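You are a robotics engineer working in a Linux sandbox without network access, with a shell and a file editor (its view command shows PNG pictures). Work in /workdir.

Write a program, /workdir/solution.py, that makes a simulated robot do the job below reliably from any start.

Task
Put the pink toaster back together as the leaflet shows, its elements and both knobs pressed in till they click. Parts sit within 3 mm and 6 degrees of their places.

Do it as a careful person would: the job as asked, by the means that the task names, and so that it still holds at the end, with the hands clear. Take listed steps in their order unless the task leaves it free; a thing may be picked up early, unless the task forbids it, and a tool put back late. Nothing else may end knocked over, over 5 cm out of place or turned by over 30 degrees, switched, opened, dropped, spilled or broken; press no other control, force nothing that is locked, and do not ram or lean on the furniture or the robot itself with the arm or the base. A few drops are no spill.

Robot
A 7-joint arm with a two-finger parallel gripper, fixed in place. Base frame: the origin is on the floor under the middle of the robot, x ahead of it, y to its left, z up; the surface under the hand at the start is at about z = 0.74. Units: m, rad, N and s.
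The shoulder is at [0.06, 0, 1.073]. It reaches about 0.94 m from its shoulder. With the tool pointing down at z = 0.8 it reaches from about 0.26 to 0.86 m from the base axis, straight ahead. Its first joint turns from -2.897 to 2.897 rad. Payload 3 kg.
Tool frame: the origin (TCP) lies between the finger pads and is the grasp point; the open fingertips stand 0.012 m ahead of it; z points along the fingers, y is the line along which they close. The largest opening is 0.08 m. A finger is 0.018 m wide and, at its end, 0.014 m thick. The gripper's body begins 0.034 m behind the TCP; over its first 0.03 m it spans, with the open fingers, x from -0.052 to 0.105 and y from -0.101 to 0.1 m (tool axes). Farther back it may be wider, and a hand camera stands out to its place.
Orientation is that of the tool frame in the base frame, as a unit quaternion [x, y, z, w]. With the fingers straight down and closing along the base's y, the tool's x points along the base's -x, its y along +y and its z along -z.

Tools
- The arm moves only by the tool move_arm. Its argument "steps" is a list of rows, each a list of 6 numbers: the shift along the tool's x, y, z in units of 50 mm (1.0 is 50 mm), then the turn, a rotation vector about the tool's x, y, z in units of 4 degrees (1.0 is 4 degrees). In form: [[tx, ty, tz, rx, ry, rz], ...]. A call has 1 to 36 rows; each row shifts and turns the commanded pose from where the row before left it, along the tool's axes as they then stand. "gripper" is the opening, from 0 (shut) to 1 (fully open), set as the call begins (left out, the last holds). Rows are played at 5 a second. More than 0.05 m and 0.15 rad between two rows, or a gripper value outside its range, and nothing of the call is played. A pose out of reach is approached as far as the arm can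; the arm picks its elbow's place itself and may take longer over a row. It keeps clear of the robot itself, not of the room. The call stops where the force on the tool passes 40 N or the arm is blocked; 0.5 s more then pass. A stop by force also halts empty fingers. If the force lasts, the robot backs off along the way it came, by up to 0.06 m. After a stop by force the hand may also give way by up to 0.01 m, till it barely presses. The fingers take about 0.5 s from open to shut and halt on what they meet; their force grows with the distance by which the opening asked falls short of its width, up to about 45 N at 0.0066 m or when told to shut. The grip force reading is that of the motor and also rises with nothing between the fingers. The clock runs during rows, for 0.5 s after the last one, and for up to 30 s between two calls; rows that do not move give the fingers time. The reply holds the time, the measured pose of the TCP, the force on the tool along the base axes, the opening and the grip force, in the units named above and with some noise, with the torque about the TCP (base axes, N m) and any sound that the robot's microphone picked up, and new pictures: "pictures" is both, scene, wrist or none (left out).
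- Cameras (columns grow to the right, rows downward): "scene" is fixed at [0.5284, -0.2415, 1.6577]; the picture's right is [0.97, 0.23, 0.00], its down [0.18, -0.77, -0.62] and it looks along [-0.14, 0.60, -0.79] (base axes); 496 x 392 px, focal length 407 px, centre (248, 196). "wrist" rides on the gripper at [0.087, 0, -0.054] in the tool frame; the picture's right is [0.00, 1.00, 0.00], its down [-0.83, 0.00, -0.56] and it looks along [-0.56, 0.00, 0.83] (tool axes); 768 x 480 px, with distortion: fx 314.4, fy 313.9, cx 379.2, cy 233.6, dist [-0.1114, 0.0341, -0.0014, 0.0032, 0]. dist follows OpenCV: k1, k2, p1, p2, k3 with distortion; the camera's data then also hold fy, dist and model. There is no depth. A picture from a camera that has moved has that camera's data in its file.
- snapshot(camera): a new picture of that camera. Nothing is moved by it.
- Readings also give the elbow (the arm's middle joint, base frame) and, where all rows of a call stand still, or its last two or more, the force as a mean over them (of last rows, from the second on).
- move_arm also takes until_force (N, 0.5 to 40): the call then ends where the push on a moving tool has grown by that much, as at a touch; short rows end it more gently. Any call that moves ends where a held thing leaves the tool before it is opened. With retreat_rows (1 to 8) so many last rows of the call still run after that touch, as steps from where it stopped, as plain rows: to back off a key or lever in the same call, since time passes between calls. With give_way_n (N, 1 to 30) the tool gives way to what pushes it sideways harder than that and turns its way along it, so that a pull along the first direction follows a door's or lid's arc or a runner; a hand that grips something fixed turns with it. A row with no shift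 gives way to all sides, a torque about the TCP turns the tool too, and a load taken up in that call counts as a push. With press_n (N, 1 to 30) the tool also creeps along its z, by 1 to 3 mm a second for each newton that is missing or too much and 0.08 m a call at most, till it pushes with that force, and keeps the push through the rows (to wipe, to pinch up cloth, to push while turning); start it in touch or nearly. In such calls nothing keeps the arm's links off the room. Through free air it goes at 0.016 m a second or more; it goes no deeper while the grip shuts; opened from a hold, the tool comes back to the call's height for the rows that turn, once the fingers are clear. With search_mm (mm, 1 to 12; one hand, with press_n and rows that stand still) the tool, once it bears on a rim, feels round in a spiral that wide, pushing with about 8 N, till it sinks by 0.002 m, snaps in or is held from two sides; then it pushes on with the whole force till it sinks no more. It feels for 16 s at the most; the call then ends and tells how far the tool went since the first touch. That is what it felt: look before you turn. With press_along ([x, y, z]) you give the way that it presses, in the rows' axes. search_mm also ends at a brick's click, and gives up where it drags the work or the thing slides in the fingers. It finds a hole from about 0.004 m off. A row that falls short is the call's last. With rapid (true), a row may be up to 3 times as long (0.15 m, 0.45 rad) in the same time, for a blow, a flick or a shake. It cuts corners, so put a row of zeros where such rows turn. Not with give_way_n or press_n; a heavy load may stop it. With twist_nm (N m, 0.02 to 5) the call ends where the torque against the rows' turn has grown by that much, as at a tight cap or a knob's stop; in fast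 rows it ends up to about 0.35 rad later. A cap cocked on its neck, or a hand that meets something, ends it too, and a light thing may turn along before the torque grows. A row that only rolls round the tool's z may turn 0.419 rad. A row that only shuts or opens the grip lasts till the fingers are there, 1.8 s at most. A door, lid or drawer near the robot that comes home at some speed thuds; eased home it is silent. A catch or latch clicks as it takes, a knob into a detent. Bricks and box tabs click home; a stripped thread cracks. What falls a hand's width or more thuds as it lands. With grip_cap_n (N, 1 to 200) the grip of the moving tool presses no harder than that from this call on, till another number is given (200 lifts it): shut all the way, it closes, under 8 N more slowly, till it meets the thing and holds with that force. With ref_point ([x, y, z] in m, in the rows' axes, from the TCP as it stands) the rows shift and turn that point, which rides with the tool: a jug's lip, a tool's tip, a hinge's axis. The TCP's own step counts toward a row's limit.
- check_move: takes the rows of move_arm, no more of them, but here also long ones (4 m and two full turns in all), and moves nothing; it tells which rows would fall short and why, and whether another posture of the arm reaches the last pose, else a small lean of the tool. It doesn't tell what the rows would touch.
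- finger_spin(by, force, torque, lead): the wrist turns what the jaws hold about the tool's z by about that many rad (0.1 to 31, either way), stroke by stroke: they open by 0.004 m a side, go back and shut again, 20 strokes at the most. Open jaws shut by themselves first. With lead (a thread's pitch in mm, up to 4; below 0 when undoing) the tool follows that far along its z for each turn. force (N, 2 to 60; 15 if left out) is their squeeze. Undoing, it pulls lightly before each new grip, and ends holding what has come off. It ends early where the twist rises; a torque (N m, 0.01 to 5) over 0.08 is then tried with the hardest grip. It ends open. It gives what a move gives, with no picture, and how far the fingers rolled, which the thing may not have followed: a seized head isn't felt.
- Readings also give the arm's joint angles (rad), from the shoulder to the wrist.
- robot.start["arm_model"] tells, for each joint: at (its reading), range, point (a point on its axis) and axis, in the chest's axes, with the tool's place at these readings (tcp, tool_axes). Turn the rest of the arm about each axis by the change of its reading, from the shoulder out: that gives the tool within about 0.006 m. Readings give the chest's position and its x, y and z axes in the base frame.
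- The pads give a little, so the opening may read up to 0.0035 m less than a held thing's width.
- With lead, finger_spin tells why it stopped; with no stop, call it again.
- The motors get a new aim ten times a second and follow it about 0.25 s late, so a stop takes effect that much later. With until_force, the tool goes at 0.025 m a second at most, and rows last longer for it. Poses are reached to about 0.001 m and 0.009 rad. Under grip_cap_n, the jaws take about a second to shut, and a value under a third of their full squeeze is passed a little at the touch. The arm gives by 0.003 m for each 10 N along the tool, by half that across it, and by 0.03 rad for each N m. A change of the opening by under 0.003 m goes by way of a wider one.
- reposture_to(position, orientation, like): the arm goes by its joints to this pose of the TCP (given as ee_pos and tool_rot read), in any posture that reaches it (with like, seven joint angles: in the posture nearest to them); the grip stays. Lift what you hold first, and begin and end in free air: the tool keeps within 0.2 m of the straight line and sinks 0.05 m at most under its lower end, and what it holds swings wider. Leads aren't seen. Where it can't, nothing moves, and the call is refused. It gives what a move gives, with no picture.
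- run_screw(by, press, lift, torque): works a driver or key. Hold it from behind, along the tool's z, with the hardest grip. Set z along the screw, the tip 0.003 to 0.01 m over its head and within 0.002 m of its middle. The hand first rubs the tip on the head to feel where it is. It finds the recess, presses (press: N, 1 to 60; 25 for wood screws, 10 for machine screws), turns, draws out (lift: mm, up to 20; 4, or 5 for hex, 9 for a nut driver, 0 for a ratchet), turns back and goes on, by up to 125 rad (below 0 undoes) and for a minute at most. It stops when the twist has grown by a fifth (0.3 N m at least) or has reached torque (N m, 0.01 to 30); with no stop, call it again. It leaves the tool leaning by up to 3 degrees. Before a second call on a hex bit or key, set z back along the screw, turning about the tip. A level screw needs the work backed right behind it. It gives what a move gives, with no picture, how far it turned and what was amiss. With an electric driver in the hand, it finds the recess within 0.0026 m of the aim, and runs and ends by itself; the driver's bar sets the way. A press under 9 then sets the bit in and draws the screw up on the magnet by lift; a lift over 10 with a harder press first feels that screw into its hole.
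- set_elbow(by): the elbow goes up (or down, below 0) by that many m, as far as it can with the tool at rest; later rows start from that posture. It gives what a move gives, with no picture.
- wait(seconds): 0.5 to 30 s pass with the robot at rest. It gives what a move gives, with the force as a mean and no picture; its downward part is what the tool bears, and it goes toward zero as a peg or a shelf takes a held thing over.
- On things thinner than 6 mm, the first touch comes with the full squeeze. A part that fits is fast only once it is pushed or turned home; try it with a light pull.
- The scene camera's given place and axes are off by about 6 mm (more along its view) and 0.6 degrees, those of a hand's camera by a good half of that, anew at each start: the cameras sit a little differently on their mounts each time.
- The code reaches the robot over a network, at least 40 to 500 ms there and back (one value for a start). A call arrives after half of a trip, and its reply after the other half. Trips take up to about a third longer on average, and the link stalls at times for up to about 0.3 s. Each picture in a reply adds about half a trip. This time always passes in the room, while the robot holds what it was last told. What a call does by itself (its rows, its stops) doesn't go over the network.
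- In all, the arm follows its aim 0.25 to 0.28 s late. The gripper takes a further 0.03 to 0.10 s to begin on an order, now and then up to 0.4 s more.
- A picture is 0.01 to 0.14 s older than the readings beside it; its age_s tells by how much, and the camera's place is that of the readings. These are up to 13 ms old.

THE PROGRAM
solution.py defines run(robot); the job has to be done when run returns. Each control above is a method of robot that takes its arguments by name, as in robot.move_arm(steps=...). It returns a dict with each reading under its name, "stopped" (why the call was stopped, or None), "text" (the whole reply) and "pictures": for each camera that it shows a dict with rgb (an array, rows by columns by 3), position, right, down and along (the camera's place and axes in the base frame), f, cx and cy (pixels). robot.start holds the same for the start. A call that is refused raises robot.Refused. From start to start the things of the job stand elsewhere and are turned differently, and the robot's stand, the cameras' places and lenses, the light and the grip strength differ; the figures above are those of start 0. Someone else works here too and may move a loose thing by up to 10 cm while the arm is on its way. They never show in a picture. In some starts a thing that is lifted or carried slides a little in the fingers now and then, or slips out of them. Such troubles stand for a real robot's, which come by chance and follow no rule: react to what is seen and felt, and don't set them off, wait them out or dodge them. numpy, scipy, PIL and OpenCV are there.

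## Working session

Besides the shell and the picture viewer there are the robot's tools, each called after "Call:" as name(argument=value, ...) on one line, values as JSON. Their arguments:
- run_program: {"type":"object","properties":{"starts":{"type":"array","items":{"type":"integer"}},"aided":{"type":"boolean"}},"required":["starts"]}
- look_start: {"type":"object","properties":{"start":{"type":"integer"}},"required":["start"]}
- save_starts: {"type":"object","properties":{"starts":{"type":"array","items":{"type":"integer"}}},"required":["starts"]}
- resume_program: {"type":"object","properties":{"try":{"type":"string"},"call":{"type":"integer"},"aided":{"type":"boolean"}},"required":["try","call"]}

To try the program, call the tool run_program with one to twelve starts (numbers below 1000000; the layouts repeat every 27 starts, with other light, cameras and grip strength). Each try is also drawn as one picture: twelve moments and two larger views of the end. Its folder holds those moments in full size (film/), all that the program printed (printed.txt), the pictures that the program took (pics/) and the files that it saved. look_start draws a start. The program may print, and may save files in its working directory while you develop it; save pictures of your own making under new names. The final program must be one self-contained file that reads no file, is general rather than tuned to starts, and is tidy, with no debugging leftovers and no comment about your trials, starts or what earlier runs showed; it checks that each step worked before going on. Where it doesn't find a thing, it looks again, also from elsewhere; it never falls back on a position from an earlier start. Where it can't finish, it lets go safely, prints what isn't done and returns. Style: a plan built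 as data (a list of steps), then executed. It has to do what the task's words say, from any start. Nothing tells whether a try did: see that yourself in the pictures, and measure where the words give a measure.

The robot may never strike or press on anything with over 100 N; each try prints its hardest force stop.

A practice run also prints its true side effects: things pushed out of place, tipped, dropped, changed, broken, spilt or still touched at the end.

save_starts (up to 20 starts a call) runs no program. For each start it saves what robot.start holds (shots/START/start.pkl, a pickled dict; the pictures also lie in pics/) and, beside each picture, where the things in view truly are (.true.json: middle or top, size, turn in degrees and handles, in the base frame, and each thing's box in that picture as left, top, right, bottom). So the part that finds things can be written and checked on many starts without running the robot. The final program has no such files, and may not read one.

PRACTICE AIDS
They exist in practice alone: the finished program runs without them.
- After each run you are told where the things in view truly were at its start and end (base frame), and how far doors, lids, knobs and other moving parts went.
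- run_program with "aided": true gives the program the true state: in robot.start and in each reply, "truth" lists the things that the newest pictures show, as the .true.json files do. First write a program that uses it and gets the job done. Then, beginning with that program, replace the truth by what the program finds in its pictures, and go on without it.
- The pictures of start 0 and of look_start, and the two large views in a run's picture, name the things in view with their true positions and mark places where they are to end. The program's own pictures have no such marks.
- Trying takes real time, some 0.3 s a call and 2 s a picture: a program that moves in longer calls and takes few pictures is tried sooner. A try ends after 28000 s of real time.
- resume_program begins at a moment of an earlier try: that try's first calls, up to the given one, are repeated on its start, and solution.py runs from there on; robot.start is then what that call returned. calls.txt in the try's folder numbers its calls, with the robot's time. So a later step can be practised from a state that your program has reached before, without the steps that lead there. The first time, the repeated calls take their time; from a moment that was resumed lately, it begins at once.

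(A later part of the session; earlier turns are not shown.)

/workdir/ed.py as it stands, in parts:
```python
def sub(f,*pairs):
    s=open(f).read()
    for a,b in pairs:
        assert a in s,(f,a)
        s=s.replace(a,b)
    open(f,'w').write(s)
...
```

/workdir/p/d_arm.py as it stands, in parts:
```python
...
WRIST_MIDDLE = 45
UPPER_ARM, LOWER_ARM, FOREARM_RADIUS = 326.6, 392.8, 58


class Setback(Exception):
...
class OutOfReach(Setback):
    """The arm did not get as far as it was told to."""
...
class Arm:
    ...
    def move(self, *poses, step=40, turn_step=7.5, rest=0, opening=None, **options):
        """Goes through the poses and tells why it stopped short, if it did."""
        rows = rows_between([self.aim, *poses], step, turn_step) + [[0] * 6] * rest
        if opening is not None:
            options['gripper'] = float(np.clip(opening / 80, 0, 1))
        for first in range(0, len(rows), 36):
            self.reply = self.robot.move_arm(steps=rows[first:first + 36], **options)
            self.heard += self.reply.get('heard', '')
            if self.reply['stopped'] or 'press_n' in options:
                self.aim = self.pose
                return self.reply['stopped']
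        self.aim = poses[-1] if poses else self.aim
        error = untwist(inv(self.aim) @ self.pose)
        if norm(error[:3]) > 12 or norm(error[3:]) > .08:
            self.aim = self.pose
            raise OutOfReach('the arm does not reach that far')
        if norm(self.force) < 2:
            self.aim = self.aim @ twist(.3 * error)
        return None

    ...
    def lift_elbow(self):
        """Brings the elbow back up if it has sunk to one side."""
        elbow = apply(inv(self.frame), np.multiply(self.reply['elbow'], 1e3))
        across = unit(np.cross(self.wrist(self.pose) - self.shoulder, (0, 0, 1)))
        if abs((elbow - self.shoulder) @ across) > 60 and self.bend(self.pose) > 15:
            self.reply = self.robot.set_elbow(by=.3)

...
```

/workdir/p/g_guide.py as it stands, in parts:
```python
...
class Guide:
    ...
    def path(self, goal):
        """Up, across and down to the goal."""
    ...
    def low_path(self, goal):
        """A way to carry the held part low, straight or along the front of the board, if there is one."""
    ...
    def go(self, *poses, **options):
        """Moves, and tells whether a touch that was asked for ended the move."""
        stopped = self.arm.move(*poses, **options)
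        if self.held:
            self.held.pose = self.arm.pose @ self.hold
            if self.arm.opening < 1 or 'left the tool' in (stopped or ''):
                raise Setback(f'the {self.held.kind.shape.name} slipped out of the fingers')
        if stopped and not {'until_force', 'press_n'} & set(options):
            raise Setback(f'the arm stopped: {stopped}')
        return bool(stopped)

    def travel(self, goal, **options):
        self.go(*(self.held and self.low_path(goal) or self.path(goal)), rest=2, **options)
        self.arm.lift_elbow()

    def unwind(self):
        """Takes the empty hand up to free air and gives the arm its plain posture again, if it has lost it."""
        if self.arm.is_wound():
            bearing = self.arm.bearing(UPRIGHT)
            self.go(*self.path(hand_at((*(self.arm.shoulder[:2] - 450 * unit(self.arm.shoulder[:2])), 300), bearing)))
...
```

```bash
cd /workdir && cat p/a_geo.py p/b_shapes.py
```

```text
"""Puts the pink toaster together in the order of its leaflet.

Lengths are in mm and angles in degrees. Once the toaster's base is found, all
poses are 4 x 4 matrices in its frame: x toward the lever, y toward the back,
z up from the board that it stands on.
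"""
import copy
import itertools
from dataclasses import dataclass, replace
from functools import lru_cache

import cv2
import numpy as np
from numpy.linalg import inv, norm
from scipy import fft
from scipy.spatial.transform import Rotation


# ---------------------------------------------------------------- geometry

def shift(x=0.0, y=0.0, z=0.0):
    pose = np.eye(4)
    pose[:3, 3] = x, y, z
    return pose


def turn(axis, degrees):
    pose = np.eye(4)
    pose[:3, :3] = Rotation.from_euler(axis, degrees, degrees=True).as_matrix()
    return pose


def twist(six):
    """The pose for a shift and a rotation vector in radians."""
    pose = shift(*six[:3])
    pose[:3, :3] = Rotation.from_rotvec(six[3:]).as_matrix()
    return pose


def untwist(pose):
    return np.r_[pose[:3, 3], Rotation.from_matrix(pose[:3, :3]).as_rotvec()]


def apply(pose, points):
    return np.asarray(points, float) @ pose[:3, :3].T + pose[:3, 3]


def unit(vectors):
    return vectors / (norm(vectors, axis=-1, keepdims=True) + 1e-9)


def angle(a, b):
    return np.degrees(np.arccos(np.clip(unit(np.asarray(a, float)) @ unit(np.asarray(b, float)), -1, 1)))


def wrap(degrees):
    return (degrees + 180) % 360 - 180


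def yaw_of(pose):
    return np.degrees(np.arctan2(pose[1, 0], pose[0, 0]))


def around(point, reach):
    return point[0] - reach, point[0] + reach, point[1] - reach, point[1] + reach


def pairs(items):
    return zip(items, items[1:])


def spins(count):
    return [turn('z', 360 * i / count) for i in range(count)]


def hand_at(point, heading, lean=0.0):
    """A tool pose. The camera faces the heading; a lean tips the fingers that way."""
    return shift(*point) @ turn('z', heading) @ turn('y', 180 - lean)


# ------------------------------------------------------------------ shapes
# A solid is a row (x0, x1, y0, y1, z0, z1, radius of its upright edges).
# An edge sample is a row (point, direction, radius, polarity). With a radius it lies on the
# outline of a rod; polarity 1 says that the left side is the brighter, seen from above.

def box(x0, x1, y0, y1, z0, z1, radius=0.0):
    return x0, x1, y0, y1, z0, z1, radius


def post(x, y, radius, z0, z1):
    return box(x - radius, x + radius, y - radius, y + radius, z0, z1, radius)


def line(a, b, polarity=0, radius=0.0, spacing=4.0):
    a, b = np.array(a, float), np.array(b, float)
    count = max(1, round(norm(b - a) / spacing))
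    return [(*(a + (b - a) * (i + .5) / count), *unit(b - a), radius, polarity) for i in range(count)]


def rod(a, b, radius, spacing=4.0):
    return line(a, b, 0, radius, spacing) + line(b, a, 0, radius, spacing)


def loop(x0, x1, y0, y1, z, polarity=0, radius=0.0, spacing=4.0):
    """A level rectangle with rounded corners; polarity 1 is bright inside."""
    samples = []
    centres = [(x1 - radius, y0 + radius), (x1 - radius, y1 - radius),
               (x0 + radius, y1 - radius), (x0 + radius, y0 + radius)]
    pieces = round(radius * np.pi / 2 / spacing)
    for k, (x, y) in enumerate(centres):
        for i in range(pieces):
            a = np.pi / 2 * (k - 1 + (i + .5) / pieces)
            samples.append((x + radius * np.cos(a), y + radius * np.sin(a), z, -np.sin(a), np.cos(a), 0, 0, polarity))
        out = radius * np.array([np.cos(np.pi / 2 * k), np.sin(np.pi / 2 * k)])
        a, b = centres[k] + out, centres[(k + 1) % 4] + out
        if norm(b - a) > 1:
            samples += line((*a, z), (*b, z), polarity, spacing=min(spacing, norm(b - a) / 2))
    return samples


def ring(x, y, z, radius, polarity=0):
    return loop(x - radius, x + radius, y - radius, y + radius, z, polarity, radius, min(2.5, radius / 2))


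def box_edges(x0, x1, y0, y1, z0, z1, radius=0.0):
    corners = list(itertools.product((x0, x1), (y0, y1), (z0, z1)))
    edges = [(a, b) for a, b in itertools.combinations(corners, 2) if np.count_nonzero(np.subtract(a, b)) == 1]
    return [sample for a, b in edges if norm(np.subtract(a, b)) > 5 for sample in line(a, b)]


def corners_of(solid):
    """The corners of a solid, with its rounded edges as chamfers."""
    x0, x1, y0, y1, z0, z1, radius = solid
    cut = .6 * radius
    return np.array([*itertools.product((x0, x1), (y0 + cut, y1 - cut), (z0, z1)),
                     *itertools.product((x0 + cut, x1 - cut), (y0, y1), (z0, z1))])


class Shape:
    """Solids for clearance and hiding, sharp edges for fitting, rough ones for searching.

    The edges of a plain shape only show where they are its outline.
    """

    def __init__(self, name, solids, edges=(), rough=(), plain=False):
        self.name, self.plain = name, plain
        self.solids = np.array(solids, float)
        self.edges = np.array(edges, float).reshape(-1, 8)
        self.all_edges = np.array([*edges, *rough], float).reshape(-1, 8)
        self.low, self.high = self.solids[:, 0:6:2].min(0), self.solids[:, 1:6:2].max(0)
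        self.middle, self.size = (self.low + self.high) / 2, self.high - self.low

    def distance(self, points):
        """From each point to the nearest solid; below zero inside."""
        bounds, radius = self.solids[:, :6].T[..., None], self.solids[:, 6:]
        x, y, z = (np.maximum(bounds[2 * i] - points[:, i], points[:, i] - bounds[2 * i + 1]) for i in range(3))
        x, y = x + radius, y + radius
        side = np.hypot(np.maximum(x, 0), np.maximum(y, 0)) + np.minimum(np.maximum(x, y), 0) - radius
        return (np.hypot(np.maximum(side, 0), np.maximum(z, 0)) + np.minimum(np.maximum(side, z), 0)).min(0)

    @lru_cache(maxsize=None)
    def hull(self):
        return Shape(self.name, [box(*np.c_[self.low, self.high].ravel(), self.solids[0, 6])])

    @lru_cache(maxsize=None)
    def skin(self, spacing):
        """Points all over the surface."""
        points = []
        for solid in self.solids:
            low, high, radius = solid[0:6:2], solid[1:6:2], solid[6]
            axes = [np.linspace(a, b, int(np.ceil((b - a) / spacing)) + 1) for a, b in zip(low, high)]
            grid = np.array(list(itertools.product(*axes)))
            core = grid[:, :2].clip(low[:2] + radius, high[:2] - radius)
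            grid[:, :2] = core + unit(grid[:, :2] - core) * norm(grid[:, :2] - core, axis=1)[:, None].clip(0, radius)
            points.append(grid[self.distance(grid) > -.5])
        return np.vstack(points)

    def backs(self, points, eye):
        """Which of the points the eye sees against the shape itself."""
        beyond = points[:, None] + unit(points - eye)[:, None] * np.arange(0, 30, 2)[:, None]
        return (self.distance(beyond.reshape(-1, 3)).reshape(len(points), -1) < 0).any(1)

    def hides(self, points, eye):
        """Which of the points a solid hides from the eye."""
        inset = .3 + .3 * self.solids[:, 6:] * (1, 1, 0)
        ray, enter, leave = eye - points + 1e-6, 0, 1
        for i in range(3):
            a, b = ((self.solids[:, 2 * i + k] + sign * inset[:, i])[:, None] for k, sign in ((0, 1), (1, -1)))
            a, b = (a - points[:, i]) / ray[:, i], (b - points[:, i]) / ray[:, i]
            enter, leave = np.maximum(enter, np.minimum(a, b)), np.minimum(leave, np.maximum(a, b))
        return (enter < leave).any(0)


BOARD_HEIGHT = 752.0
TABLE_Z, BASE_Z, PLATE_Z = -12.0, 30.0, 38.0
ROD_X, ROD_Y, ROD_TOP = 101.5, 21.0, 116.0
SHAFT = (-110.6, -21.8)

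BASE = Shape(
    'base',
    [box(-138, 138, -67.5, 67.5, 0, BASE_Z, 24), box(-76.5, 123.5, -53, 53, BASE_Z, PLATE_Z, 18),
     box(-32, 79, -81, -65, 0, 7), post(*SHAFT, 3, BASE_Z, 41),
     *(post(ROD_X, y, 3, PLATE_Z, ROD_TOP) for y in (-ROD_Y, ROD_Y))],
    [*(s for y in (-33, -9, 9, 33) for s in loop(-47, 78.3, y - 1.95, y + 1.95, PLATE_Z, -1)),
     *(s for y in (-42, 0, 42) for s in loop(-13.5, 37, y - 1.85, y + 1.85, PLATE_Z, -1)),
     *(s for y in (-ROD_Y, ROD_Y) for s in rod((ROD_X, y, 42), (ROD_X, y, 112), 3))],
    loop(-137.5, 137.5, -67, 67, 28, -1, 24) + loop(-76, 123, -52.5, 52.5, 37, 1, 18))

SPRING = Shape('spring', [post(0, 0, 7.5, 0, 30)],
               ring(0, 0, 1, 7.4) + ring(0, 0, 29, 7.4) + rod((0, 0, 1), (0, 0, 29), 7.2, 2.5))

KNOB = Shape('knob', [post(0, 0, 13, 0, 17), post(0, 0, 10.5, 17, 20)],
             ring(0, 0, 0, 13) + ring(0, 0, 0, 3.5) + ring(0, 0, 17, 13) + ring(0, 0, 20, 10.3)
             + rod((0, 0, 0), (0, 0, 17), 13, 2.5))

DIAL = Shape('dial', [post(0, 0, 16.6, 0, 15), post(0, 0, 14.2, 15, 18)],
             ring(0, 0, 0, 16.6) + ring(0, 0, 15, 16.6) + ring(0, 0, 18, 14.2) + rod((0, 0, 0), (0, 0, 15), 16.6, 2.5),
             plain=True)

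CARRIAGE = Shape(
    'carriage',
    [box(-10, 10, -31, 31, 0, 20), box(10, 62, -4.5, 4.5, 8, 14), post(55, 0, 3, 14, 26),
     box(-138, -10, -27, -15, 1.5, 4.7), box(-138, -10, 15, 27, 1.5, 4.7)],
    [*box_edges(-10, 10, -31, 31, 0, 20), *box_edges(10, 62, -4.5, 4.5, 8, 14),
     *ring(0, -ROD_Y, 20, 3.75, -1), *ring(0, ROD_Y, 20, 3.75, -1),
     *(s for y in (-ROD_Y, ROD_Y) for x in np.arange(-136, -12, 12.)
       for s in loop(x - 2, x + 2, y - 6, y + 6, 4.75, spacing=8))])

GUARD_FRAME = [box(-61.7, 61.7, -13.25, -10.75, 67.5, 76), box(-61.7, 61.7, 10.75, 13.25, 67.5, 76),
               box(-61.7, -59.2, -10.75, 10.75, 67.5, 76), box(59.2, 61.7, -10.75, 10.75, 67.5, 76),
               box(-61, 61, -13.2, -10.8, 0, 10.5), box(-61, 61, 10.8, 13.2, 0, 10.5)]
GUARD_WIRES = list(itertools.product(np.linspace(-60.3, 60.3, 9), (-12, 12)))
GUARD = Shape(
    'guard', GUARD_FRAME + [post(x, y, .8, 10.5, 67.5) for x, y in GUARD_WIRES],
    [*(s for solid in GUARD_FRAME for s in box_edges(*solid)),
     *(s for x, y in GUARD_WIRES for s in rod((x, y, 14), (x, y, 65), .8, 10))])

ELEMENT = Shape(
    'element', [box(-70, 70, -1.5, 1.5, 15, 99), box(-24, 24, -1.5, 1.5, 0, 15)],
    [*loop(-69.7, 69.7, -1.5, 1.5, 99.3, 1),
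     *(s for k, y in itertools.product((-1, 1), (-1.5, 1.5))
       for a, b in pairs([(69.7, 99), (69.7, 15), (24, 15), (24, 0), (0, 0)])
       for s in line((k * a[0], y, a[1]), (k * b[0], y, b[1]))),
     *(s for z, face, k in itertools.product(np.linspace(22.8, 78.8, 9), (-1, 1), (-1, 1))
       for s in line((68 * k * face, 1.3 * face, z + 1.3 * k), (-68 * k * face, 1.3 * face, z + 1.3 * k), 1, spacing=17))])

SHELL = Shape(
    'shell', [box(-105, 105, -57.5, 57.5, 0, 118, 25), box(-98, 98, -50, 50, 118, 130, 20)],
    [*loop(-76.05, 60.25, -34, -8, 130), *loop(-76.05, 60.25, 8, 34, 130), *loop(-89.7, 89.7, -42, 42, 130, 0, 15),
     *(s for x in (-76.05, 60.25) for y in (-33, 9) for s in line((x, y, 130), (x, y + 24, 130), spacing=2)),
     *(s for x in (-89.7, 89.7) for s in line((x, -27, 130), (x, 27, 130), spacing=1.5))],
    loop(-105, 105, -57.5, 57.5, 0, 0, 25))

TRAY = Shape(
    'tray', [box(-51, 51, 0, 109.5, 0, 5.5), box(-51, -48, 0, 105, 0, 12), box(48, 51, 0, 105, 0, 12),
             box(-48, 48, 106.5, 109.5, 0, 12), box(-54, 54, -2.75, 0, 0, 20), box(-18, 18, -19.5, -2.75, 3, 18)],
    [*(s for x in (-51, -48, 48, 51) for s in line((x, 0, 12), (x, 105, 12))),
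     *(s for y in (106.5, 109.5) for s in line((-48, y, 12), (48, y, 12))),
     *loop(-48, 48, 0, 106.5, 5.5), *box_edges(-54, 54, -2.75, 0, 0, 20), *loop(-18, 18, -19.5, -2.75, 18, 1, 3)])

BOARD = Shape('board', [box(-432, 450, -208, 80, TABLE_Z, 0)])
TABLE = Shape('table', [box(-580, 607, -219, 290, -60, TABLE_Z)])
HOLDERS = Shape('holders', [box(320, 436, -86, 62, 0, 5), box(176, 292, -46, 22, 0, 12), box(248, 262, -186, -118, 0, 9),
                            box(343, 364, -186, -118, 0, 8), box(-45, 125, 66, 82, 0, 18)])
PEGS = Shape('pegs', [post(-227, -162, 4, 0, 16), post(-227, -102, 4, 0, 16)])
ROOM = Shape('room', [
    box(612, 1200, -310, 290, -750, 175), box(-1200, 1200, 295, 400, -750, 1200),
    box(-1200, -215, -1300, -480, -750, 820),
    *(box(108, 531, 93 + 20 * i, 290, TABLE_Z, 23 + 33 * i) for i in range(8))])
LANE = Shape('lane', [box(-42, 89, -345, -68, 0, 40)])
BEHIND = Shape('behind', [box(-160, 260, 60, 300, TABLE_Z, 40)])
FOREARM = Shape('forearm', [box(-58, 58, -58, 58, -58, 58, 58)])

PALM = Shape('palm', [
    box(-18, 18, -102, 102, -50, -34), box(-24, 24, -102, 102, -70, -50), box(-32, 32, -102, 102, -126, -70),
    box(-52, -24, -20, 20, -85, -45), box(70, 97, -14, 14, -75, -48), box(80, 107, -14, 14, -90, -62),
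    box(32, 90, -14, 14, -126, -75), post(0, 0, 46, -150, -100), post(0, 0, 60, -280, -150)])


@lru_cache(maxsize=None)
def fingers(opening):
    half = opening / 2
    one = [box(-9, 9, half, half + 14.5, -9, 12.4), box(-9.5, 9.5, half + 3, half + 21, -19, -9),
           box(-11, 11, half + 3, half + 27, -40, -19)]
    return Shape('fingers', one + [box(x0, x1, -y1, -y0, z0, z1) for x0, x1, y0, y1, z0, z1, _ in one])


def hand_skin(opening, spacing=5):
    return np.vstack([fingers(round(opening)).skin(spacing), PALM.skin(2 * spacing)])


def gaps(points, things, most=30.0):
    """How near each point comes to each thing, which is a shape with its pose."""
    table = np.full((len(things), len(points)), float(most))
    for row, (shape, pose) in zip(table, things):
        local = (points - pose[:3, 3]) @ pose[:3, :3]
        near = np.logical_and.reduce([abs(local[:, i] - shape.middle[i]) < shape.size[i] / 2 + most for i in range(3)])
        if near.any():
            row[near] = np.minimum(shape.distance(local[near]), most)
    return table


def hidden(points, eye, things):
    """Which of the points the things hide from the eye."""
    covered = np.zeros(len(points), bool)
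    for shape, pose in things:
        covered |= shape.hides(apply(inv(pose), points), apply(inv(pose), eye))
    return covered


class Relief:
    """Maps of the table: how high the uppermost thing is, how high any is close by, and how far off the nearest is.

    What hangs above the ceiling is left out.
    """
    CORNER, CELL, SIZE = np.array([-720, -420]), 3, np.array([480, 260])

    def __init__(self, things, ceiling=np.inf):
        self.heights = np.full(self.SIZE[::-1], -BOARD_HEIGHT, np.float32)
        solids = [apply(pose, corners_of(solid)) for shape, pose in things for solid in shape.solids]
        for corners in sorted(solids, key=lambda corners: corners[:, 2].max()):
            if corners[:, 2].min() < ceiling:
                cv2.fillConvexPoly(self.heights, cv2.convexHull(self.cells(corners)), corners[:, 2].max())
        self.close_by = cv2.dilate(self.heights, cv2.getStructuringElement(cv2.MORPH_ELLIPSE, (11, 11)))
        self.room = self.CELL * cv2.distanceTransform((self.heights < 1).astype(np.uint8), cv2.DIST_L2, 5)

    def cells(self, points):
        return np.rint((points[:, :2] - self.CORNER) / self.CELL).clip(0, self.SIZE - 1).astype(np.int32)

    def at(self, points):
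        """The index of the points into the maps."""
        return tuple(self.cells(points).T[::-1])

    def levels(self, area):
        """The heights of the surfaces in an area that a small part could stay on."""
        (x0, y0), (x1, y1) = self.cells(np.reshape(area, (2, 2)).T)
        heights, counts = np.unique(self.heights[y0:y1, x0:x1].round(), return_counts=True)
        return heights[(counts > 40) & (abs(heights) < 170)].tolist()
```

```bash
cd /workdir && cat p/c_eyes.py; cat t12.py t17.py t34.py lg.sh ed.py
```

```text
# ------------------------------------------------------------------ seeing

KNEE = .04  # the slope of log brightness, per pixel, at which an edge counts as half sure


def camera_pose(picture):
    pose = shift(*np.multiply(picture['position'], 1e3))
    axes = np.transpose([picture['right'], picture['down'], picture['along']])
    pose[:3, :3] = Rotation.from_matrix(axes).as_matrix()
    return pose


def sample(image, pixels):
    return cv2.remap(image, pixels.astype(np.float32), None, cv2.INTER_LINEAR)


def grey(image):
    return (image[..., 0] + image[..., 1] + image[..., 2]) / 3


def slopes(image):
    return [cv2.Scharr(image, -1, *order, scale=1 / 32) for order in ((1, 0), (0, 1))]


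class View:
    """A picture, freed of distortion, as log colour, with its camera's pose."""

    def __init__(self, picture, pose):
        self.pose = pose
        height, width = picture['rgb'].shape[:2]
        f, cx, cy = picture['f'], picture['cx'], picture['cy']
        lens = np.array([[f, 0, cx], [0, picture.get('fy', f), cy], [0, 0, 1.]])
        self.lens = np.array([[f, 0, cx + 40], [0, f, cy + 26], [0, 0, 1.]])
        u, v = cv2.initUndistortRectifyMap(lens, np.array(picture.get('dist', [0] * 5), float), None,
                                           self.lens, (width + 80, height + 52), cv2.CV_32FC1)
        flat = cv2.remap(picture['rgb'].astype(np.float32), u, v, cv2.INTER_CUBIC, borderMode=cv2.BORDER_REPLICATE)
        self.image = np.log(cv2.GaussianBlur(flat, (0, 0), .6).clip(0) + 20)
        self.slopes = slopes(self.image)
        self.grain = np.sqrt(cv2.cornerMinEigenVal(grey(self.image), 7).clip(0))
        self.usable = ((u > 2) & (u < width - 3) & (v > 2) & (v < height - 3)).astype(np.float32)

    def project(self, points):
        local = apply(inv(self.pose), points) @ self.lens.T
        return local[..., :2] / np.maximum(local[..., 2:], 1)

    def sees(self, points):
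        ahead = apply(inv(self.pose), points)[:, 2] > 15
        return ahead & (sample(self.usable, self.project(points)[None].clip(-9, 9999))[0] > .9)

    def without(self, things, margin, above=-np.inf):
        """The same view, with what the things cover marked as unusable, as far as they rise above a height."""
        view = copy.copy(self)
        view.usable = self.usable.copy()
        for shape, pose in things:
            for solid in shape.solids:
                corners = apply(pose, corners_of(solid))
                if corners[:, 2].max() > above and apply(inv(self.pose), corners)[:, 2].min() > 1:
                    hull = cv2.convexHull(self.project(corners).clip(-9999, 9999).astype(np.int32))
                    cv2.fillConvexPoly(view.usable, hull, 0)
                    cv2.polylines(view.usable, [hull], True, 0, 2 * margin)
        return view

    def from_above(self, image, corner, cell, size):
        """An image of this view laid on the level plane through the corner, and how much each cell of it tells."""
        to_camera = inv(self.pose)[:3]
        warp = self.lens @ np.c_[to_camera[:, :2] * cell, to_camera @ (*corner, 1)]
        flags = cv2.INTER_LINEAR | cv2.WARP_INVERSE_MAP
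        columns, rows = np.arange(size[0], dtype=np.float32), np.arange(size[1], dtype=np.float32)[:, None]
        (a, b, c), (x, y, z) = warp[2].tolist(), (self.pose[:3, 3] - corner).tolist()
        steep = z ** 2 / (z ** 2 + (columns * cell - x) ** 2 + (rows * cell - y) ** 2)
        return (cv2.warpPerspective(image, warp, size, flags=flags, borderMode=cv2.BORDER_REPLICATE),
                cv2.warpPerspective(self.usable, warp, size, flags=flags) * (a * columns + b * rows + c > 15) * steep ** 2)


def edge_planes(views, corner, cell, size):
    """The edges that the views agree on in a level plane, as complex directions, with and without sign."""
    signed, unsigned = np.zeros((2, *size[::-1]), np.complex64)
    seen = np.full(size[::-1], .3 if len(views) > 1 else .01, np.float32)
    for view in views:
        image, weight = view.from_above(view.image, corner, cell, size)
        x, y, width, height = cv2.boundingRect((weight > .04).astype(np.uint8))
        if width > 2 and height > 2:
            part = np.s_[y:y + height, x:x + width]
            across, down = slopes(image[part])
            slope = grey(across) + 1j * grey(down)
            double = grey(across ** 2 - down ** 2) + 2j * grey(across * down)
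            signed[part] += slope * (weight[part] * abs(slope) / (abs(slope) ** 2 + KNEE ** 2))
            unsigned[part] += double * (weight[part] / (abs(double) + KNEE ** 2))
            seen[part] += weight[part]
    return signed / seen, unsigned / seen


@dataclass
class Finish:
    """How a surface looks: log red over green, log green over blue, and the least grain."""
    red: float
    yellow: float
    grain: float = 1e-6

    def likeness(self, colour, grain):
        off = np.hypot(colour[..., 0] - colour[..., 1] - self.red, colour[..., 1] - colour[..., 2] - self.yellow)
        return (2.2 - off / .2).clip(0, 1) * (grain / self.grain).clip(0, 1) ** 2

    def share(self, views, points, others):
        """How many of the points look like it, where the views show them."""
        votes = []
        for view in views:
            seen = view.sees(points) & ~hidden(points, view.pose[:3, 3], others)
            if seen.any():
                pixels = view.project(points[seen])[None]
                votes.extend(self.likeness(sample(view.image, pixels), sample(view.grain, pixels))[0])
        return np.mean(votes) if votes else 0.0

    def spots(self, views, area, height, width, keep):
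        """Where in the area, at about that height, there are patches of it that are about so wide."""
        corner, cell = np.array((*area[0::2], height)), 2
        size = tuple(int(n) + 1 for n in (area[1::2] - corner[:2]) / cell)
        planes = [view.from_above(self.likeness(view.image, view.grain), corner, cell, size) for view in views]
        votes = sum(image * weight for image, weight in planes) / (.3 + sum(weight for _, weight in planes))
        votes = cv2.GaussianBlur(votes, (0, 0), width / cell / 3) - cv2.GaussianBlur(votes, (0, 0), width / cell)
        return [point for point, _ in peaks(votes, corner, cell, keep, width, ROOM.solids)]


def outlines(shape, views, gains, area, chains=32):
    """Poses of a flat shape, at any tilt, in which it covers the most of a map of gains for each view."""
    random, points = np.random.default_rng(0), shape.skin(16)
    points = points[points[:, 1] > 0] * (1, 0, 1) - shape.middle
    points[:, 0::2] *= .9

    def rate(middles, turns):
        axes, total = turns.as_matrix(), 0
        spread = middles[:, None] + points @ axes.transpose(0, 2, 1)
        for view, gain in zip(views, gains):
            rays = middles - view.pose[:3, 3]
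            sizes = abs((rays * axes[:, :, 1]).sum(1)) / norm(rays, axis=1) ** 2
            total = total + sizes * sample(gain, view.project(spread).clip(-9, 9999)).mean(1)
        return total - (TABLE_Z - 3 - spread[..., 2].min(1)).clip(0) / 5e3

    middles = random.uniform((*area[0::2], TABLE_Z), (*area[1::2], 130), (20000, 3))
    turns = Rotation.from_quat(random.normal(size=(len(middles), 4)))
    chosen = np.argsort(-rate(middles, turns))[:chains]
    for stride in np.geomspace(16, .8, 30):
        steps = random.normal(size=(chains, 40, 6)) * stride * (np.arange(40) > 0)[:, None]
        chosen, steps = np.repeat(chosen, 40), steps.reshape(-1, 6)
        middles, turns = middles[chosen] + steps[:, :3], Rotation.from_rotvec(steps[:, 3:] / 45) * turns[chosen]
        scores = rate(middles, turns)
        chosen = 40 * np.arange(chains) + scores.reshape(chains, 40).argmax(1)
    return [twist((*middles[i], *turns[i].as_rotvec())) @ shift(*-shape.middle) for i in chosen[np.argsort(-scores[chosen])]]


def peaks(scores, corner, cell, keep, apart, barred):
    """The highest points of a map that lie off the barred solids, each with its cell."""
    scores = scores.copy()
    xs, ys = (corner[i] + cell * np.arange(scores.shape[1 - i]) for i in (0, 1))
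    for x0, x1, y0, y1, *_ in barred:
        scores[np.ix_((y0 < ys) & (ys < y1), (x0 < xs) & (xs < x1))] = -np.inf
    for _ in range(keep):
        row, column = np.unravel_index(scores.argmax(), scores.shape)
        yield (xs[column], ys[row]), (row, column)
        cv2.circle(scores, (int(column), int(row)), round(apart / cell), -np.inf, -1)


def search(shape, views, rest, area, period=360, cell=1.5, keep=4, barred=ROOM.solids):
    """The likeliest poses of a shape that rests as given, by its level edges: in the area, off the barred solids."""
    edges = shape.all_edges
    points, along = apply(rest, edges[:, :3]), edges[:, 3:6] @ rest[:3, :3].T
    side = np.cross(along, (0, 0, 1))
    points += edges[:, 6:7] * side
    covered = [shape.hides(apply(inv(rest), points + s * side), apply(inv(rest), (0, 0, 1e5))) for s in (-.6, .6)]
    used = (np.abs(along[:, 2]) < .3) & ~covered[0] & ~covered[1]
    points, along, polarity = points[used], along[used], edges[used, 7]
    middle = (points[:, :2].min(0) + points[:, :2].max(0)) / 2
    place, left = (points[:, :2] - middle) @ (1, 1j), along[:, :2] @ (1j, -1)
    radius = np.abs(place).max()
    low, high = np.array(area[0::2], float), np.array(area[1::2], float)
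    corner = low - radius
    size = tuple(fft.next_fast_len(int(n) + 2) for n in (high - low + 2 * radius) / cell)
    levels, layers = np.round(points[:, 2] / (3 * cell)), []
    for level in np.unique(levels):
        if np.mean(levels == level) > .08:
            planes = edge_planes(views, (*corner, points[levels == level, 2].mean()), cell, size)
            for order, chosen in ((1, polarity != 0), (2, polarity == 0)):
                if (chosen & (levels == level)).any():
                    layers.append((fft.fft2(planes[order - 1]), order, chosen & (levels == level)))
    best, best_yaw = np.full(size[::-1], -np.inf, np.float32), np.zeros(size[::-1])
    for yaw in np.arange(0, period, np.degrees(1.5 * cell / radius)):
        spin, total = np.exp(1j * np.radians(yaw)), 0
        for spectrum, order, chosen in layers:
            at = place[chosen] * spin / cell
            pattern = np.zeros(size[::-1], np.complex64)
            np.add.at(pattern, (np.rint(at.imag).astype(int), np.rint(at.real).astype(int)),
                      (left[chosen] * spin) ** order * (polarity[chosen] if order == 1 else 1))
            total = total + spectrum * fft.fft2(pattern).conj()
        score = cv2.GaussianBlur(np.ascontiguousarray(fft.ifft2(total).real), (0, 0), .6)
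        best_yaw[score > best] = yaw
        best = np.maximum(best, score)
    first, last = int(radius / cell), ((high - corner) / cell).astype(int) + 1
    best, best_yaw = (plane[first:last[1], first:last[0]] for plane in (best, best_yaw))
    return [shift(*point) @ turn('z', best_yaw[at]) @ shift(*-middle) @ rest
            for point, at in peaks(best, corner + first * cell, cell, keep, 5 * cell, barred)]


def match(view, shape, pose, window, others=()):
    """Pairs the shape's visible edge samples with edges of the picture.

    Gives the samples' points, the picture's edges as planes through the lens, and their strengths.
    """
    edges = shape.all_edges if window > 2.5 else shape.edges
    eye = apply(inv(pose), view.pose[:3, 3])
    own = edges[:, :3] + edges[:, 6:7] * unit(np.cross(edges[:, 3:6], eye - edges[:, :3]))
    points = apply(pose, own)
    seen = view.sees(points) & ~shape.hides(own, eye)
    seen &= norm(np.cross(edges[:, 3:6], unit(eye - own)), axis=1) > .25
    if shape.plain:
        side = .8 * unit(np.cross(edges[:, 3:6], eye - own))
        seen &= ~(shape.backs(own + side, eye) & shape.backs(own - side, eye))
    seen[seen] = ~hidden(points[seen], view.pose[:3, 3], others)
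    if not seen.any():
        return np.zeros((0, 3)), np.zeros((0, 3)), np.zeros(0)
    edges, own, points = edges[seen], own[seen], points[seen]
    pixels = view.project(points)
    along = unit(view.project(points + edges[:, 3:6] @ pose[:3, :3].T) - pixels)
    left = np.c_[along[:, 1], -along[:, 0]]
    steps = np.arange(-round(4 * window) - 2, round(4 * window) + 3) / 2
    across, down = (sample(s, pixels[:, None] + steps[:, None] * left[:, None]) for s in view.slopes)
    normal = across * left[:, 0, None, None] + down * left[:, 1, None, None]
    power = grey(normal ** 2)
    slope = np.where(edges[:, 7:], (edges[:, 7:] * grey(normal)).clip(0), power ** .5)
    strength = slope ** 2 / (slope ** 2 + KNEE ** 2) * (power / (grey(across ** 2 + down ** 2) + 1e-9)) ** 2
    peak = (slope[:, 1:-1] >= slope[:, :-2]) & (slope[:, 1:-1] > slope[:, 2:])
    merit = peak * strength[:, 1:-1] * np.exp(-.5 * (steps[1:-1] / window) ** 2)
    rows, k = np.arange(len(own)), merit.argmax(1) + 1
    before, top, after = (slope[rows, k + i] for i in (-1, 0, 1))
    offset = steps[k] + (.25 * (after - before) / (2 * top - before - after + 1e-9)).clip(-.5, .5)
    planes = np.c_[left, -(left * pixels).sum(1) - offset] @ view.lens
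    return own, planes, strength[rows, k] * peak[rows, k - 1]


def misfit(pose, points, planes):
    """Pixel distances of the matches with the shape so posed before the camera, and how
    they change with a twist of the shape and with one of the camera."""
    local = apply(pose, points)
    distance = (planes * local).sum(1) / local[:, 2]
    pull = (planes - distance[:, None] * (0, 0, 1)) / local[:, 2:]
    own = pull @ pose[:3, :3]
    return distance, np.c_[own, np.cross(points, own)], -np.c_[pull, np.cross(local, pull)]


def solve(distance, change, strength, window, offset, freedom):
    """One robust least-squares step; the freedom is how far each unknown may stray."""
    weighted = change.T * strength / (1 + (distance / (.6 * window)) ** 2) / (4 * window ** 2)
    stiffness = 1 / np.square(freedom)
    return -np.linalg.solve(weighted @ change + np.diag(stiffness), weighted @ distance + stiffness * offset)


def agreement(distance, strength):
    return float((strength * np.exp(-.5 * (distance / .8) ** 2)).sum() / (len(distance) + 10))


def best(fits):
    return max(fits, key=lambda fit: fit[1])


def refine(shape, views, guess, freedom, windows=(4, 3, 2, 1.5, 1, 1), others=(), axes=None):
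    """The shape's pose near the guess, and the share of its edges that the pictures show there.

    The freedom holds three shifts and three turns along the axes, which are level unless given.
    """
    axes = shift(*apply(guess, shape.middle)) if axes is None else axes
    moved, inner, freedom = axes, inv(axes) @ guess, np.r_[freedom[:3], np.radians(freedom[3:])]
    for window in windows:
        matches = [match(view, shape, moved @ inner, window, others) for view in views]
        strength = np.concatenate([m[2] for m in matches])
        for _ in range(3):
            terms = [misfit(inv(view.pose) @ moved, apply(inner, m[0]), m[1]) for view, m in zip(views, matches)]
            distance, change = (np.concatenate([t[i] for t in terms]) for i in (0, 1))
            moved = moved @ twist(solve(distance, change, strength, window, untwist(inv(axes) @ moved), freedom))
    return moved @ inner, agreement(distance, strength)


def refine_hold(shape, view, hand, hold):
    """Where a shape is in the hand, which it may have slid or turned in, and its score."""
    def fit(start, *windows):
        return refine(shape, [view], start @ hold, (1, .4, 1, .4, 1, .4), windows, axes=start)

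    starts = [shift(z=-drop) @ hand @ turn('y', tilt) for drop in range(-3, 12, 2) for tilt in range(-8, 9)]
    starts.sort(key=lambda start: -fit(start, 2.5)[1])
    pose, score = best(fit(start, 2, 1.5, 1, 1) for start in starts[:4])
    return inv(hand) @ pose, score


def calibrate(views, poses):
    """The base's pose and the hand camera's mounting error, from the base as each view has it."""
    given, base, mount = [view.pose for view in views], poses[0], np.eye(4)
    freedom = np.r_[[50] * 3, [.1] * 3, [8] * 3, [.02] * 3]
    for window in (8, 1.5, 1, 1):
        matches = [match(view, BASE, pose, min(window, 1.5)) for view, pose in zip(views, poses)]
        strength = np.concatenate([m[2] for m in matches])
        for _ in range(5):
            terms = [misfit(inv(camera @ mount) @ base, *m[:2]) for camera, m in zip(given, matches)]
            distance, *changes = (np.concatenate([t[i] for t in terms]) for i in (0, 1, 2))
            step = solve(distance, np.hstack(changes), strength, window, np.r_[np.zeros(6), untwist(mount)], freedom)
            base, mount = base @ twist(step[:6]), mount @ twist(step[6:])
        for view, camera in zip(views, given):
            view.pose = camera @ mount
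        poses = [base] * len(views)
    return base, mount, agreement(distance, strength)
from fitdim import *
import types
def fake(p):
    arm=Arm.__new__(Arm);arm.frame=p['frame'];arm.shoulder=apply(inv(arm.frame),SHOULDER);arm.aim=inv(arm.frame)@p['hand'];arm.reaches=lambda *a:True
    arm.lens=inv(p['hand'])@camera_pose(p)
    b=Bench();K={k.shape.name:k for k in KINDS};b.parts=[Part(K[n],P,f) for n,P,f in p['parts']];g=Guide(arm,b);return arm,b,g,Planner(g)
if __name__=='__main__':
  for s in (29,47):
    P=[p for p in pics(s) if p['step']=='middle element'];arm,b,g,pl=fake(P[0])
    print([pr(e.pose) for e in b.loose(ELEMENTS)])
    V=[view(p) for p in P[:2]];e=min(b.loose(ELEMENTS),key=lambda p:norm(p.middle));t=time.time();Q,q=b.fit(ELEMENTS,V,e.pose,e);print(pr(Q),q,time.time()-t,[pr(v.pose) for v in V]);e.pose=Q
    th=g.obstacles(e)
    for H in (Q@ELEMENTS.grasps[0].pose,PLAN[5].seat@turn('z',180)@ELEMENTS.grasps[0].pose):
        print([(t[0].name,round(r,1)) for t,r in zip(th,g.room(H,hand_skin(20),th,12)) if r<12],arm.strain(H))
"offline planning test on the true layouts: t17.py [layouts]"
from t13 import *
from scipy.optimize import least_squares
M=pickle.load(open('shots/0/start.pkl','rb'))['arm_model'];Q0=np.array(M['at']);RG=np.array(M['range']);PT=np.array(M['point'])*1e3;AX=np.array(M['axis'])
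T0=shift(*np.array(M['tcp'])*1e3);T0[:3,:3]=np.array(M['tool_axes']).T
def fk(q):
    T=shift(z=1073)
    for a,p,d in zip(AX,PT,q-Q0): T=T@shift(*p)@twist(np.r_[0,0,0,unit(a)*d])@shift(*-p)
    return T@T0
def ik(T):
    q=Q0.copy();q[0]=np.arctan2(T[1,3],T[0,3]-60);q[1]=.7;q[3]=1.4;q[5]=.9
    q[6]=np.clip(np.radians(wrap(np.degrees(q[0]-np.arctan2(-T[0,1],T[1,1]))+45)-45),-3.6,2.0)
    for it in range(60):
        F=shift(z=1073);J=[]
        for a,p,d in zip(AX,PT,q-Q0):
            J.append((F[:3,:3]@a,apply(F,p)));R=cv2.Rodrigues(a*d)[0];F=F@np.r_[np.c_[R,p-R@p],[[0,0,0,1]]]
        F=F@T0;e=np.r_[T[:3,3]-F[:3,3],200*cv2.Rodrigues(T[:3,:3]@F[:3,:3].T)[0].ravel()]
        if norm(e)<1: return True,q
        A=np.array([j[0] for j in J]);J=np.c_[np.cross(A,F[:3,3]-np.array([j[1] for j in J])),200*A].T
        for _ in range(2):
            dq=J.T@np.linalg.solve(J@J.T+100*np.eye(6),e);J=J*~(((q+dq>RG[:,1])&(q>=RG[:,1]))|((q+dq<RG[:,0])&(q<=RG[:,0])))
        q=(q+dq*min(1,.4/abs(dq).max())).clip(*RG.T)
    return False,q
EXTRA={1:[(SPRINGS,(-279,107))],6:[(SPRINGS,(-320,100))],14:[(SPRINGS,(-284,88))],19:[(SPRINGS,(-160,-20)),(KNOBS,(-293,99))]}
Y1=[y for p in pics(55)[6:] for c,y,t,z in tr_in(p,'spring') if t>60][0]
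def pose_of(k,c,y,t,z):
    if k is CARRIAGES: return shift(*c[:2],8)@turn('z',y)@shift(38)
    if k is TRAYS: return shift(*c[:2],0)@turn('z',y)@shift(0,-45.25)
    if t>60: return shift(*c[:2],0 if BOARD.distance(c[None]*(1,1,0))[0]<1 else -12)@turn('z',y)@k.rests[-1]
    return shift(*c)@turn('z',y)@shift(*-k.shape.middle)
def hl(a,P): return '%s h%.0f l%.0f'%(P[:3,3].round().astype(int),a.heading(P),np.degrees(np.arctan2(-P[2,0],-P[2,2])))
def sim(s,verbose=False,edit=None):
    th=tab.load(s);B=trueB(th);st=pickle.load(open(f'shots/{s}/start.pkl','rb'))
    f=Fitter(types.SimpleNamespace(start=st,Refused=KeyError));a=f.arm;a.work_in(B);a.aim=hand_at((0,0,250),90)
    a.reaches=lambda *P:ik(B@P[-1])[0];f.guide.reaches=lambda P:a.reaches(P)
    f.bench.parts=[Part(p[0],pose_of(*p)) for p in truth_parts(th,B)]
    for k,c in EXTRA.get(s,[]):
        if f.bench.missing(k): f.bench.parts.append(Part(k,shift(*c,-12*(c[1]>80))@(turn('z',Y1)@k.rests[1] if s==1 else np.eye(4))))
    for k,P in ((SHELLS,shift(-312,6)),(TRAYS,shift(-288,-132)@turn('z',90))):
        if f.bench.missing(k): f.bench.parts.append(Part(k,P))
    if edit: edit(f)
    out=[];f.scout.locate=lambda p:p;f.scout.seek=lambda *a:None;f.recover=lambda:1/0
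    def take(t): f.t=t
    def route(t,H):
        g=f.guide;a.aim=shift(z=20)@t.pick;g.held,g.hold=t.part,inv(t.grasp.pose);a.reply=dict(a.reply,gripper_width=t.grasp.width/1e3);t0=time.time();w=g.low_path(H)
        if 'R' in os.environ: print('  ',t.part.kind.shape.name,'%.1fs'%(time.time()-t0),w and len(rows_between([a.aim,*w],40,7.5)),w and ' '.join('%.0f,%.0f,%.0f'%(*P[:2,3],apply(P@g.hold,t.part.kind.shape.skin(15))[:,2].min()) for P in w[::max(1,len(w)//9)]))
        if not w: out.append('HIGH '+t.part.kind.shape.name)
        g.held=None
    def down(P): t=f.t;out.append('PARK %s %s>%s'%(t.part.kind.shape.name,hl(a,t.pick),hl(a,t.goal@t.grasp.pose)));route(t,shift(z=25)@t.goal@t.grasp.pose);t.part.pose=P;return 0
    def ins(step,t):
        H=t.goal@t.grasp.pose;c=f.planner.cost(t.pick,t.grasp.opening,f.guide.obstacles(t.part)),f.planner.cost(H,t.grasp.width+8,f.guide.obstacles(t.part))
        if verbose or max(c)>9: out.append('%s %s>%s c%.0f,%.0f'%(step.label,hl(a,t.pick),hl(a,H),*c))
        route(t,step.back(step.slow-step.release)@H);t.part.pose=step.back(-step.release)@t.goal
    f.take,f.lower,f.insert,f.is_seated=take,down,ins,lambda *a:True;f.let_go=lambda *a:None;f.bench.shows=lambda *a:True;a.look=lambda:None
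    t0=time.time()
    for step in PLAN:
        try:
            for i in range(6):
                if f.work_toward(step): break
            else: out.append('LOOP '+step.label);break
        except Setback as e: out.append('FAIL %s: %s'%(step.label,e));break
    print(s,'%.0fs'%(time.time()-t0),' | '.join(out),flush=True)
if __name__=='__main__':
    for s in sys.argv[1:]: sim(int(s),'V' in os.environ)
from t12 import *
def make(z0=22.6,sp=7,hw=.9,X=70,top=99,bot=15.5,tab=24,yl=1.5,lines=1):
    e=[*loop(-X, X, -1.5, 1.5, top, 1), *(s for x in (-X, X) for y in (-1.5, 1.5) for s in line((x, y, 16), (x, y, top))),
     *(s for y in (-1.5, 1.5) for k in (-1,1) for s in line((k*X, y, bot), (k*tab, y, bot), spacing=6)+line((k*tab,y,0),(k*tab,y,bot))+line((0,y,0),(k*tab,y,0)))]
    for i,side,k in itertools.product(range(9*lines),(-1,1),(-1,1)):
        z=z0+sp*i+k*hw;e+=line((k*side*(X-2),side*yl,z),(-k*side*(X-2),side*yl,z),1,spacing=17)
    return Shape('element',[box(-X,X,-1.5,1.5,bot,top),box(-tab,tab,-1.5,1.5,0,bot)],e)
if __name__=='__main__':
    sets=[]
    for s in (433,435,439,448,452,457,418,424):
        P=[p for p in pics(s) if p['step']=='front element' and p['tag']=='inspect'][-2:];arm,b,g,pl=fake(P[0]);V=[view(p) for p in P];e=b.loose(ELEMENTS)[0]
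        Q,q=b.fit(ELEMENTS,V,e.pose,e);o=b.things(e)+[(HOLDERS,UPRIGHT)];sets.append([V,Q,o]);Q2,q2=refine(make(),V,Q,(5,5,.7,6,6,4),(2,1.5,1,1),o)
        print(s,'%.2f %.2f'%(q,q2),pr(Q),pr(Q2),min((c-apply(Q2,ELEMENT.middle) for c,*_ in tr_in(P[1],'element')),key=norm).round(1))
    print(fitdims(make,dict(z0=22.6,sp=7,hw=.9,X=70,top=99,bot=15.5,tab=24,yl=1.5),sets,steps=(.4,.2,.1)))
#!/bin/sh
# lg.sh START FROM_STEP [N]
d=$(ls -d runs/*_start$1 | tail -1)
sed -n "/== STEP $2/,\$p" $d/log.txt | grep -v -e 'travel<view' -e 'PIC [0-9]* \(inspect\|is_seated\|cover\)' -e 'FIT inspect' | cut -c1-${W:-190} | head -${3:-200}
def sub(f,*pairs):
    s=open(f).read()
    for a,b in pairs:
        assert a in s,(f,a)
        s=s.replace(a,b)
    open(f,'w').write(s)
def cut(f,a,b,new):
    s=open(f).read();i=s.index(a);j=s.index(b,i) if b else len(s);open(f,'w').write(s[:i]+new+s[j:])
```

```bash
cd /workdir && cat > e1.py <<'E'
from ed import *
sub('p/d_arm.py',
("UPPER_ARM, LOWER_ARM, FOREARM_RADIUS = 326.6, 392.8, 58\n","UPPER_ARM, LOWER_ARM, FOREARM_RADIUS = 326.6, 392.8, 58\nFELL_SHORT = 'it does not reach that far'\n"),
("            raise OutOfReach('the arm does not reach that far')\n","            return FELL_SHORT\n"))
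sub('p/g_guide.py',
("        if stopped and not {","        if stopped is FELL_SHORT:\n            raise OutOfReach(f'the arm stopped: {stopped}')\n        if stopped and not {"),
("""        self.go(*(self.held and self.low_path(goal) or self.path(goal)), rest=2, **options)
        self.arm.lift_elbow()
""","""        try:
            self.go(*(self.held and self.low_path(goal) or self.path(goal)), rest=2, **options)
        except OutOfReach:
            self.arm.lift_elbow()
            self.go(*self.path(goal), rest=2, **options)
        self.arm.lift_elbow()
"""))
E
python e1.py && ./build.sh && export OMP_NUM_THREADS=1 && (R=1 timeout 500 python t17.py 17 20 2>&1 | cut -c1-400 > /tmp/a.txt & timeout 500 python t17.py 22 15 0 2>&1 | cut -c1-400 > /tmp/b.txt; wait; cat /tmp/a.txt /tmp/b.txt)
```

```text
   spring 0.1s 12 -123,-103,46 -98,-89,46 -73,-76,54 -48,-62,54 -23,-48,70 2,-34,70 27,-20,70 52,-7,116 77,7,132 102,21,133 102,21,133
   shell 0.2s 15 -312,6,46 -282,-7,46 -252,-19,57 -222,-31,57 -191,-44,57 -161,-56,57 -131,-68,57 -101,-81,57 -71,-93,57 -41,-106,57 -10,-118,54 20,-130,54 50,-143,46 80,-155,45 80,-155,25
   spring 0.1s 12 -183,13,46 -152,9,46 -120,5,54 -88,2,54 -57,-2,54 -25,-6,58 7,-10,72 38,-13,116 70,-17,132 102,-21,133 102,-21,133
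   carriage 0.1s 13 352,-170,144 325,-153,144 297,-136,144 269,-119,144 241,-102,144 213,-85,144 185,-68,144 157,-51,132 129,-34,132 102,-18,133 102,-18,133
   guard 0.2s 17 355,-13,45 330,-9,114 306,-6,114 282,-3,114 258,0,114 234,4,115 209,7,114 185,10,132 161,13,132 137,17,132 112,20,132 88,23,132 64,26,132 40,30,132 16,33,132 16,33,95
   guard 0.2s 17 401,-12,45 373,-13,45 346,-15,45 318,-16,114 291,-18,114 263,-19,115 236,-21,114 208,-22,114 181,-24,132 153,-25,132 126,-27,132 98,-28,132 71,-30,132 43,-31,132 16,-33,132 16,-33,95
   element 0.1s 20 190,-27,109 178,-25,109 166,-23,109 155,-21,117 143,-19,132 131,-17,132 120,-15,132 108,-13,132 94,-11,132 80,-9,132 67,-7,132 53,-4,122 39,-2,122 26,0,122 26,-0,122
   element 0.1s 20 232,-13,45 217,-9,45 201,-5,45 185,-1,109 169,3,109 154,7,109 138,11,132 122,15,132 104,19,132 85,24,132 67,28,132 48,33,132 30,37,122 12,42,122 12,42,122
   element 0.2s 19 276,-13,45 257,-15,45 238,-17,45 220,-19,45 201,-21,109 182,-23,117 163,-25,117 144,-27,132 122,-30,132 100,-32,132 78,-35,132 56,-37,130 34,-40,122 12,-42,122 12,-42,122
   shell 0.1s 14 80,-155,54 80,-125,54 80,-125,54 66,-125,54 52,-125,54 38,-125,54 23,-125,145 24,-94,145 24,-62,145 24,-31,145 24,0,145 24,-0,145
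   tray 0.3s 27 -274,-132,45 -274,-142,45 -274,-151,45 -274,-161,45 -274,-173,45 -274,-185,45 -274,-196,45 -274,-202,45 -208,-202,46 -142,-202,46 -76,-202,46 -10,-202,46 23,-202,46
   knob 0.2s 39 -63,-189,45 -63,-150,108 -36,-150,79 -9,-150,45 18,-150,45 44,-150,45 71,-150,45 98,-150,45 125,-150,46 152,-150,46 161,-91,82 161,-1,165
   dial 0.3s 53 -219,-180,45 -212,-150,46 -199,-150,46 -187,-150,45 -175,-150,45 -162,-150,45 -150,-150,45 -138,-150,45 -125,-150,46 -116,-118,46
17 39s PARK shell [-312    6  127] h180 l0>[  80 -155  127] h180 l0
   spring 0.1s 13 -169,47,55 -139,45,55 -109,42,54 -78,39,54 -48,36,54 -18,34,81 12,31,81 43,28,119 73,25,132 103,23,133 103,23,133
   spring 0.1s 12 -160,91,46 -131,79,46 -102,67,54 -73,54,54 -44,42,76 -14,30,76 15,17,76 44,5,118 73,-7,132 102,-20,133 102,-20,133
   carriage 0.1s 18 352,-170,45 352,-150,45 352,-150,45 321,-150,45 290,-150,49 258,-150,49 227,-150,49 196,-150,45 164,-150,45 133,-150,45 101,-150,46 102,-124,60 102,-97,132 102,-71,132 102,-44,132 102,-18,133 102,-18,133
   guard 0.2s 36 355,-13,45 355,-97,45 355,-125,45 355,-125,45 355,-125,45 355,-125,45 355,-125,45 253,-125,45 151,-125,45 50,-125,45 16,-62,103 16,33,103
   guard 0.3s 27 503,-59,92 457,-71,45 411,-83,52 365,-94,98 320,-106,114 274,-117,114 228,-129,114 182,-140,114 137,-152,76 91,-163,45 45,-175,45
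   guard 0.2s 20 -25,-175,54 -20,-173,54 -15,-172,53 -10,-170,53 -5,-168,51 0,-166,49 5,-164,47 10,-163,45 15,-161,47 20,-159,49
   guard 0.1s 15 56,-175,53 50,-174,52 44,-173,51 38,-173,49 33,-172,48 27,-171,46 21,-170,45 15,-170,46 9,-169,47 3,-168,49 -2,-167,50 -8,-167,52 -14,-166,53 -20,-165,54 -20,-165,25
   guard 0.1s 8 -0,-177,45 3,-148,45 6,-119,54 9,-91,88 12,-62,103 16,-33,103 16,-33,95
   element 0.2s 27 190,-27,45 190,-92,45 190,-125,45 166,-125,45 143,-125,45 120,-125,45 94,-125,45 67,-125,45 39,-125,45 26,-94,54 26,-31,122 26,-0,122
   element 0.2s 30 232,-13,45 232,-81,45 232,-150,45 214,-150,45 177,-150,45 140,-150,45 106,-150,45 75,-150,45 43,-150,45 12,-150,45 12,-86,54 12,-22,145 12,42,145
   element 0.2s 28 276,-13,45 276,-81,45 276,-150,45 257,-150,45 220,-150,45 182,-150,45 144,-150,45 100,-150,45 56,-150,45 12,-150,45 12,-96,54 12,-42,122
   shell 0.2s 24 -312,6,45 -312,-60,45 -312,-125,45 -282,-125,45 -221,-125,46 -160,-125,54 -99,-125,54 -38,-125,54 24,-125,145 24,-62,145 24,0,145
   tray 0.2s 27 -274,-132,45 -274,-142,45 -274,-151,45 -274,-161,45 -274,-173,45 -274,-185,45 -274,-196,45 -274,-202,45 -208,-202,46 -142,-202,46 -76,-202,46 -10,-202,46 23,-202,46
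   knob 0.1s 19 157,-131,108 157,-130,108 157,-129,45 157,-128,45 157,-126,45 157,-125,45 157,-125,45 161,-125,45 161,-94,82 161,-63,164 161,-32,164 161,-1,165 161,-1,165
   dial 0.3s 56 -171,-121,124 -167,-150,46 -160,-150,62 -154,-150,45 -147,-150,45 -141,-150,45 -134,-150,45 -127,-150,46 -121,-150,46 -116,-118,46
20 27s PARK guard [503 -59  17] h43 l0>[  45 -175   29] h180 l0 | PARK guard [ -25 -175   29] h180 l-45>[  20 -159  107] h270 l45 | PARK guard [  56 -175   82] h180 l45>[ -20 -165   74] h180 l-45
22 24s PARK guard [ 499 -127   17] h238 l0>[  -5 -175   29] h180 l0 | PARK guard [   0 -175   29] h180 l-45>[  -8 -161   82] h300 l45 | PARK guard [  31 -157   82] h210 l45>[  20 -165   74] h180 l-45
15 10s PARK dial [   4 -190   19] h172 l-25>[-140 -175   19] h180 l-25
0 32s PARK shell [-312    6  127] h180 l0>[  80 -155  127] h180 l0 | PARK dial [ -58 -187   19] h162 l-25>[-140 -175   19] h165 l-25 | PARK knob [-181  105    6] h116 l-0>[-240  -15   18] h300 l-0
```

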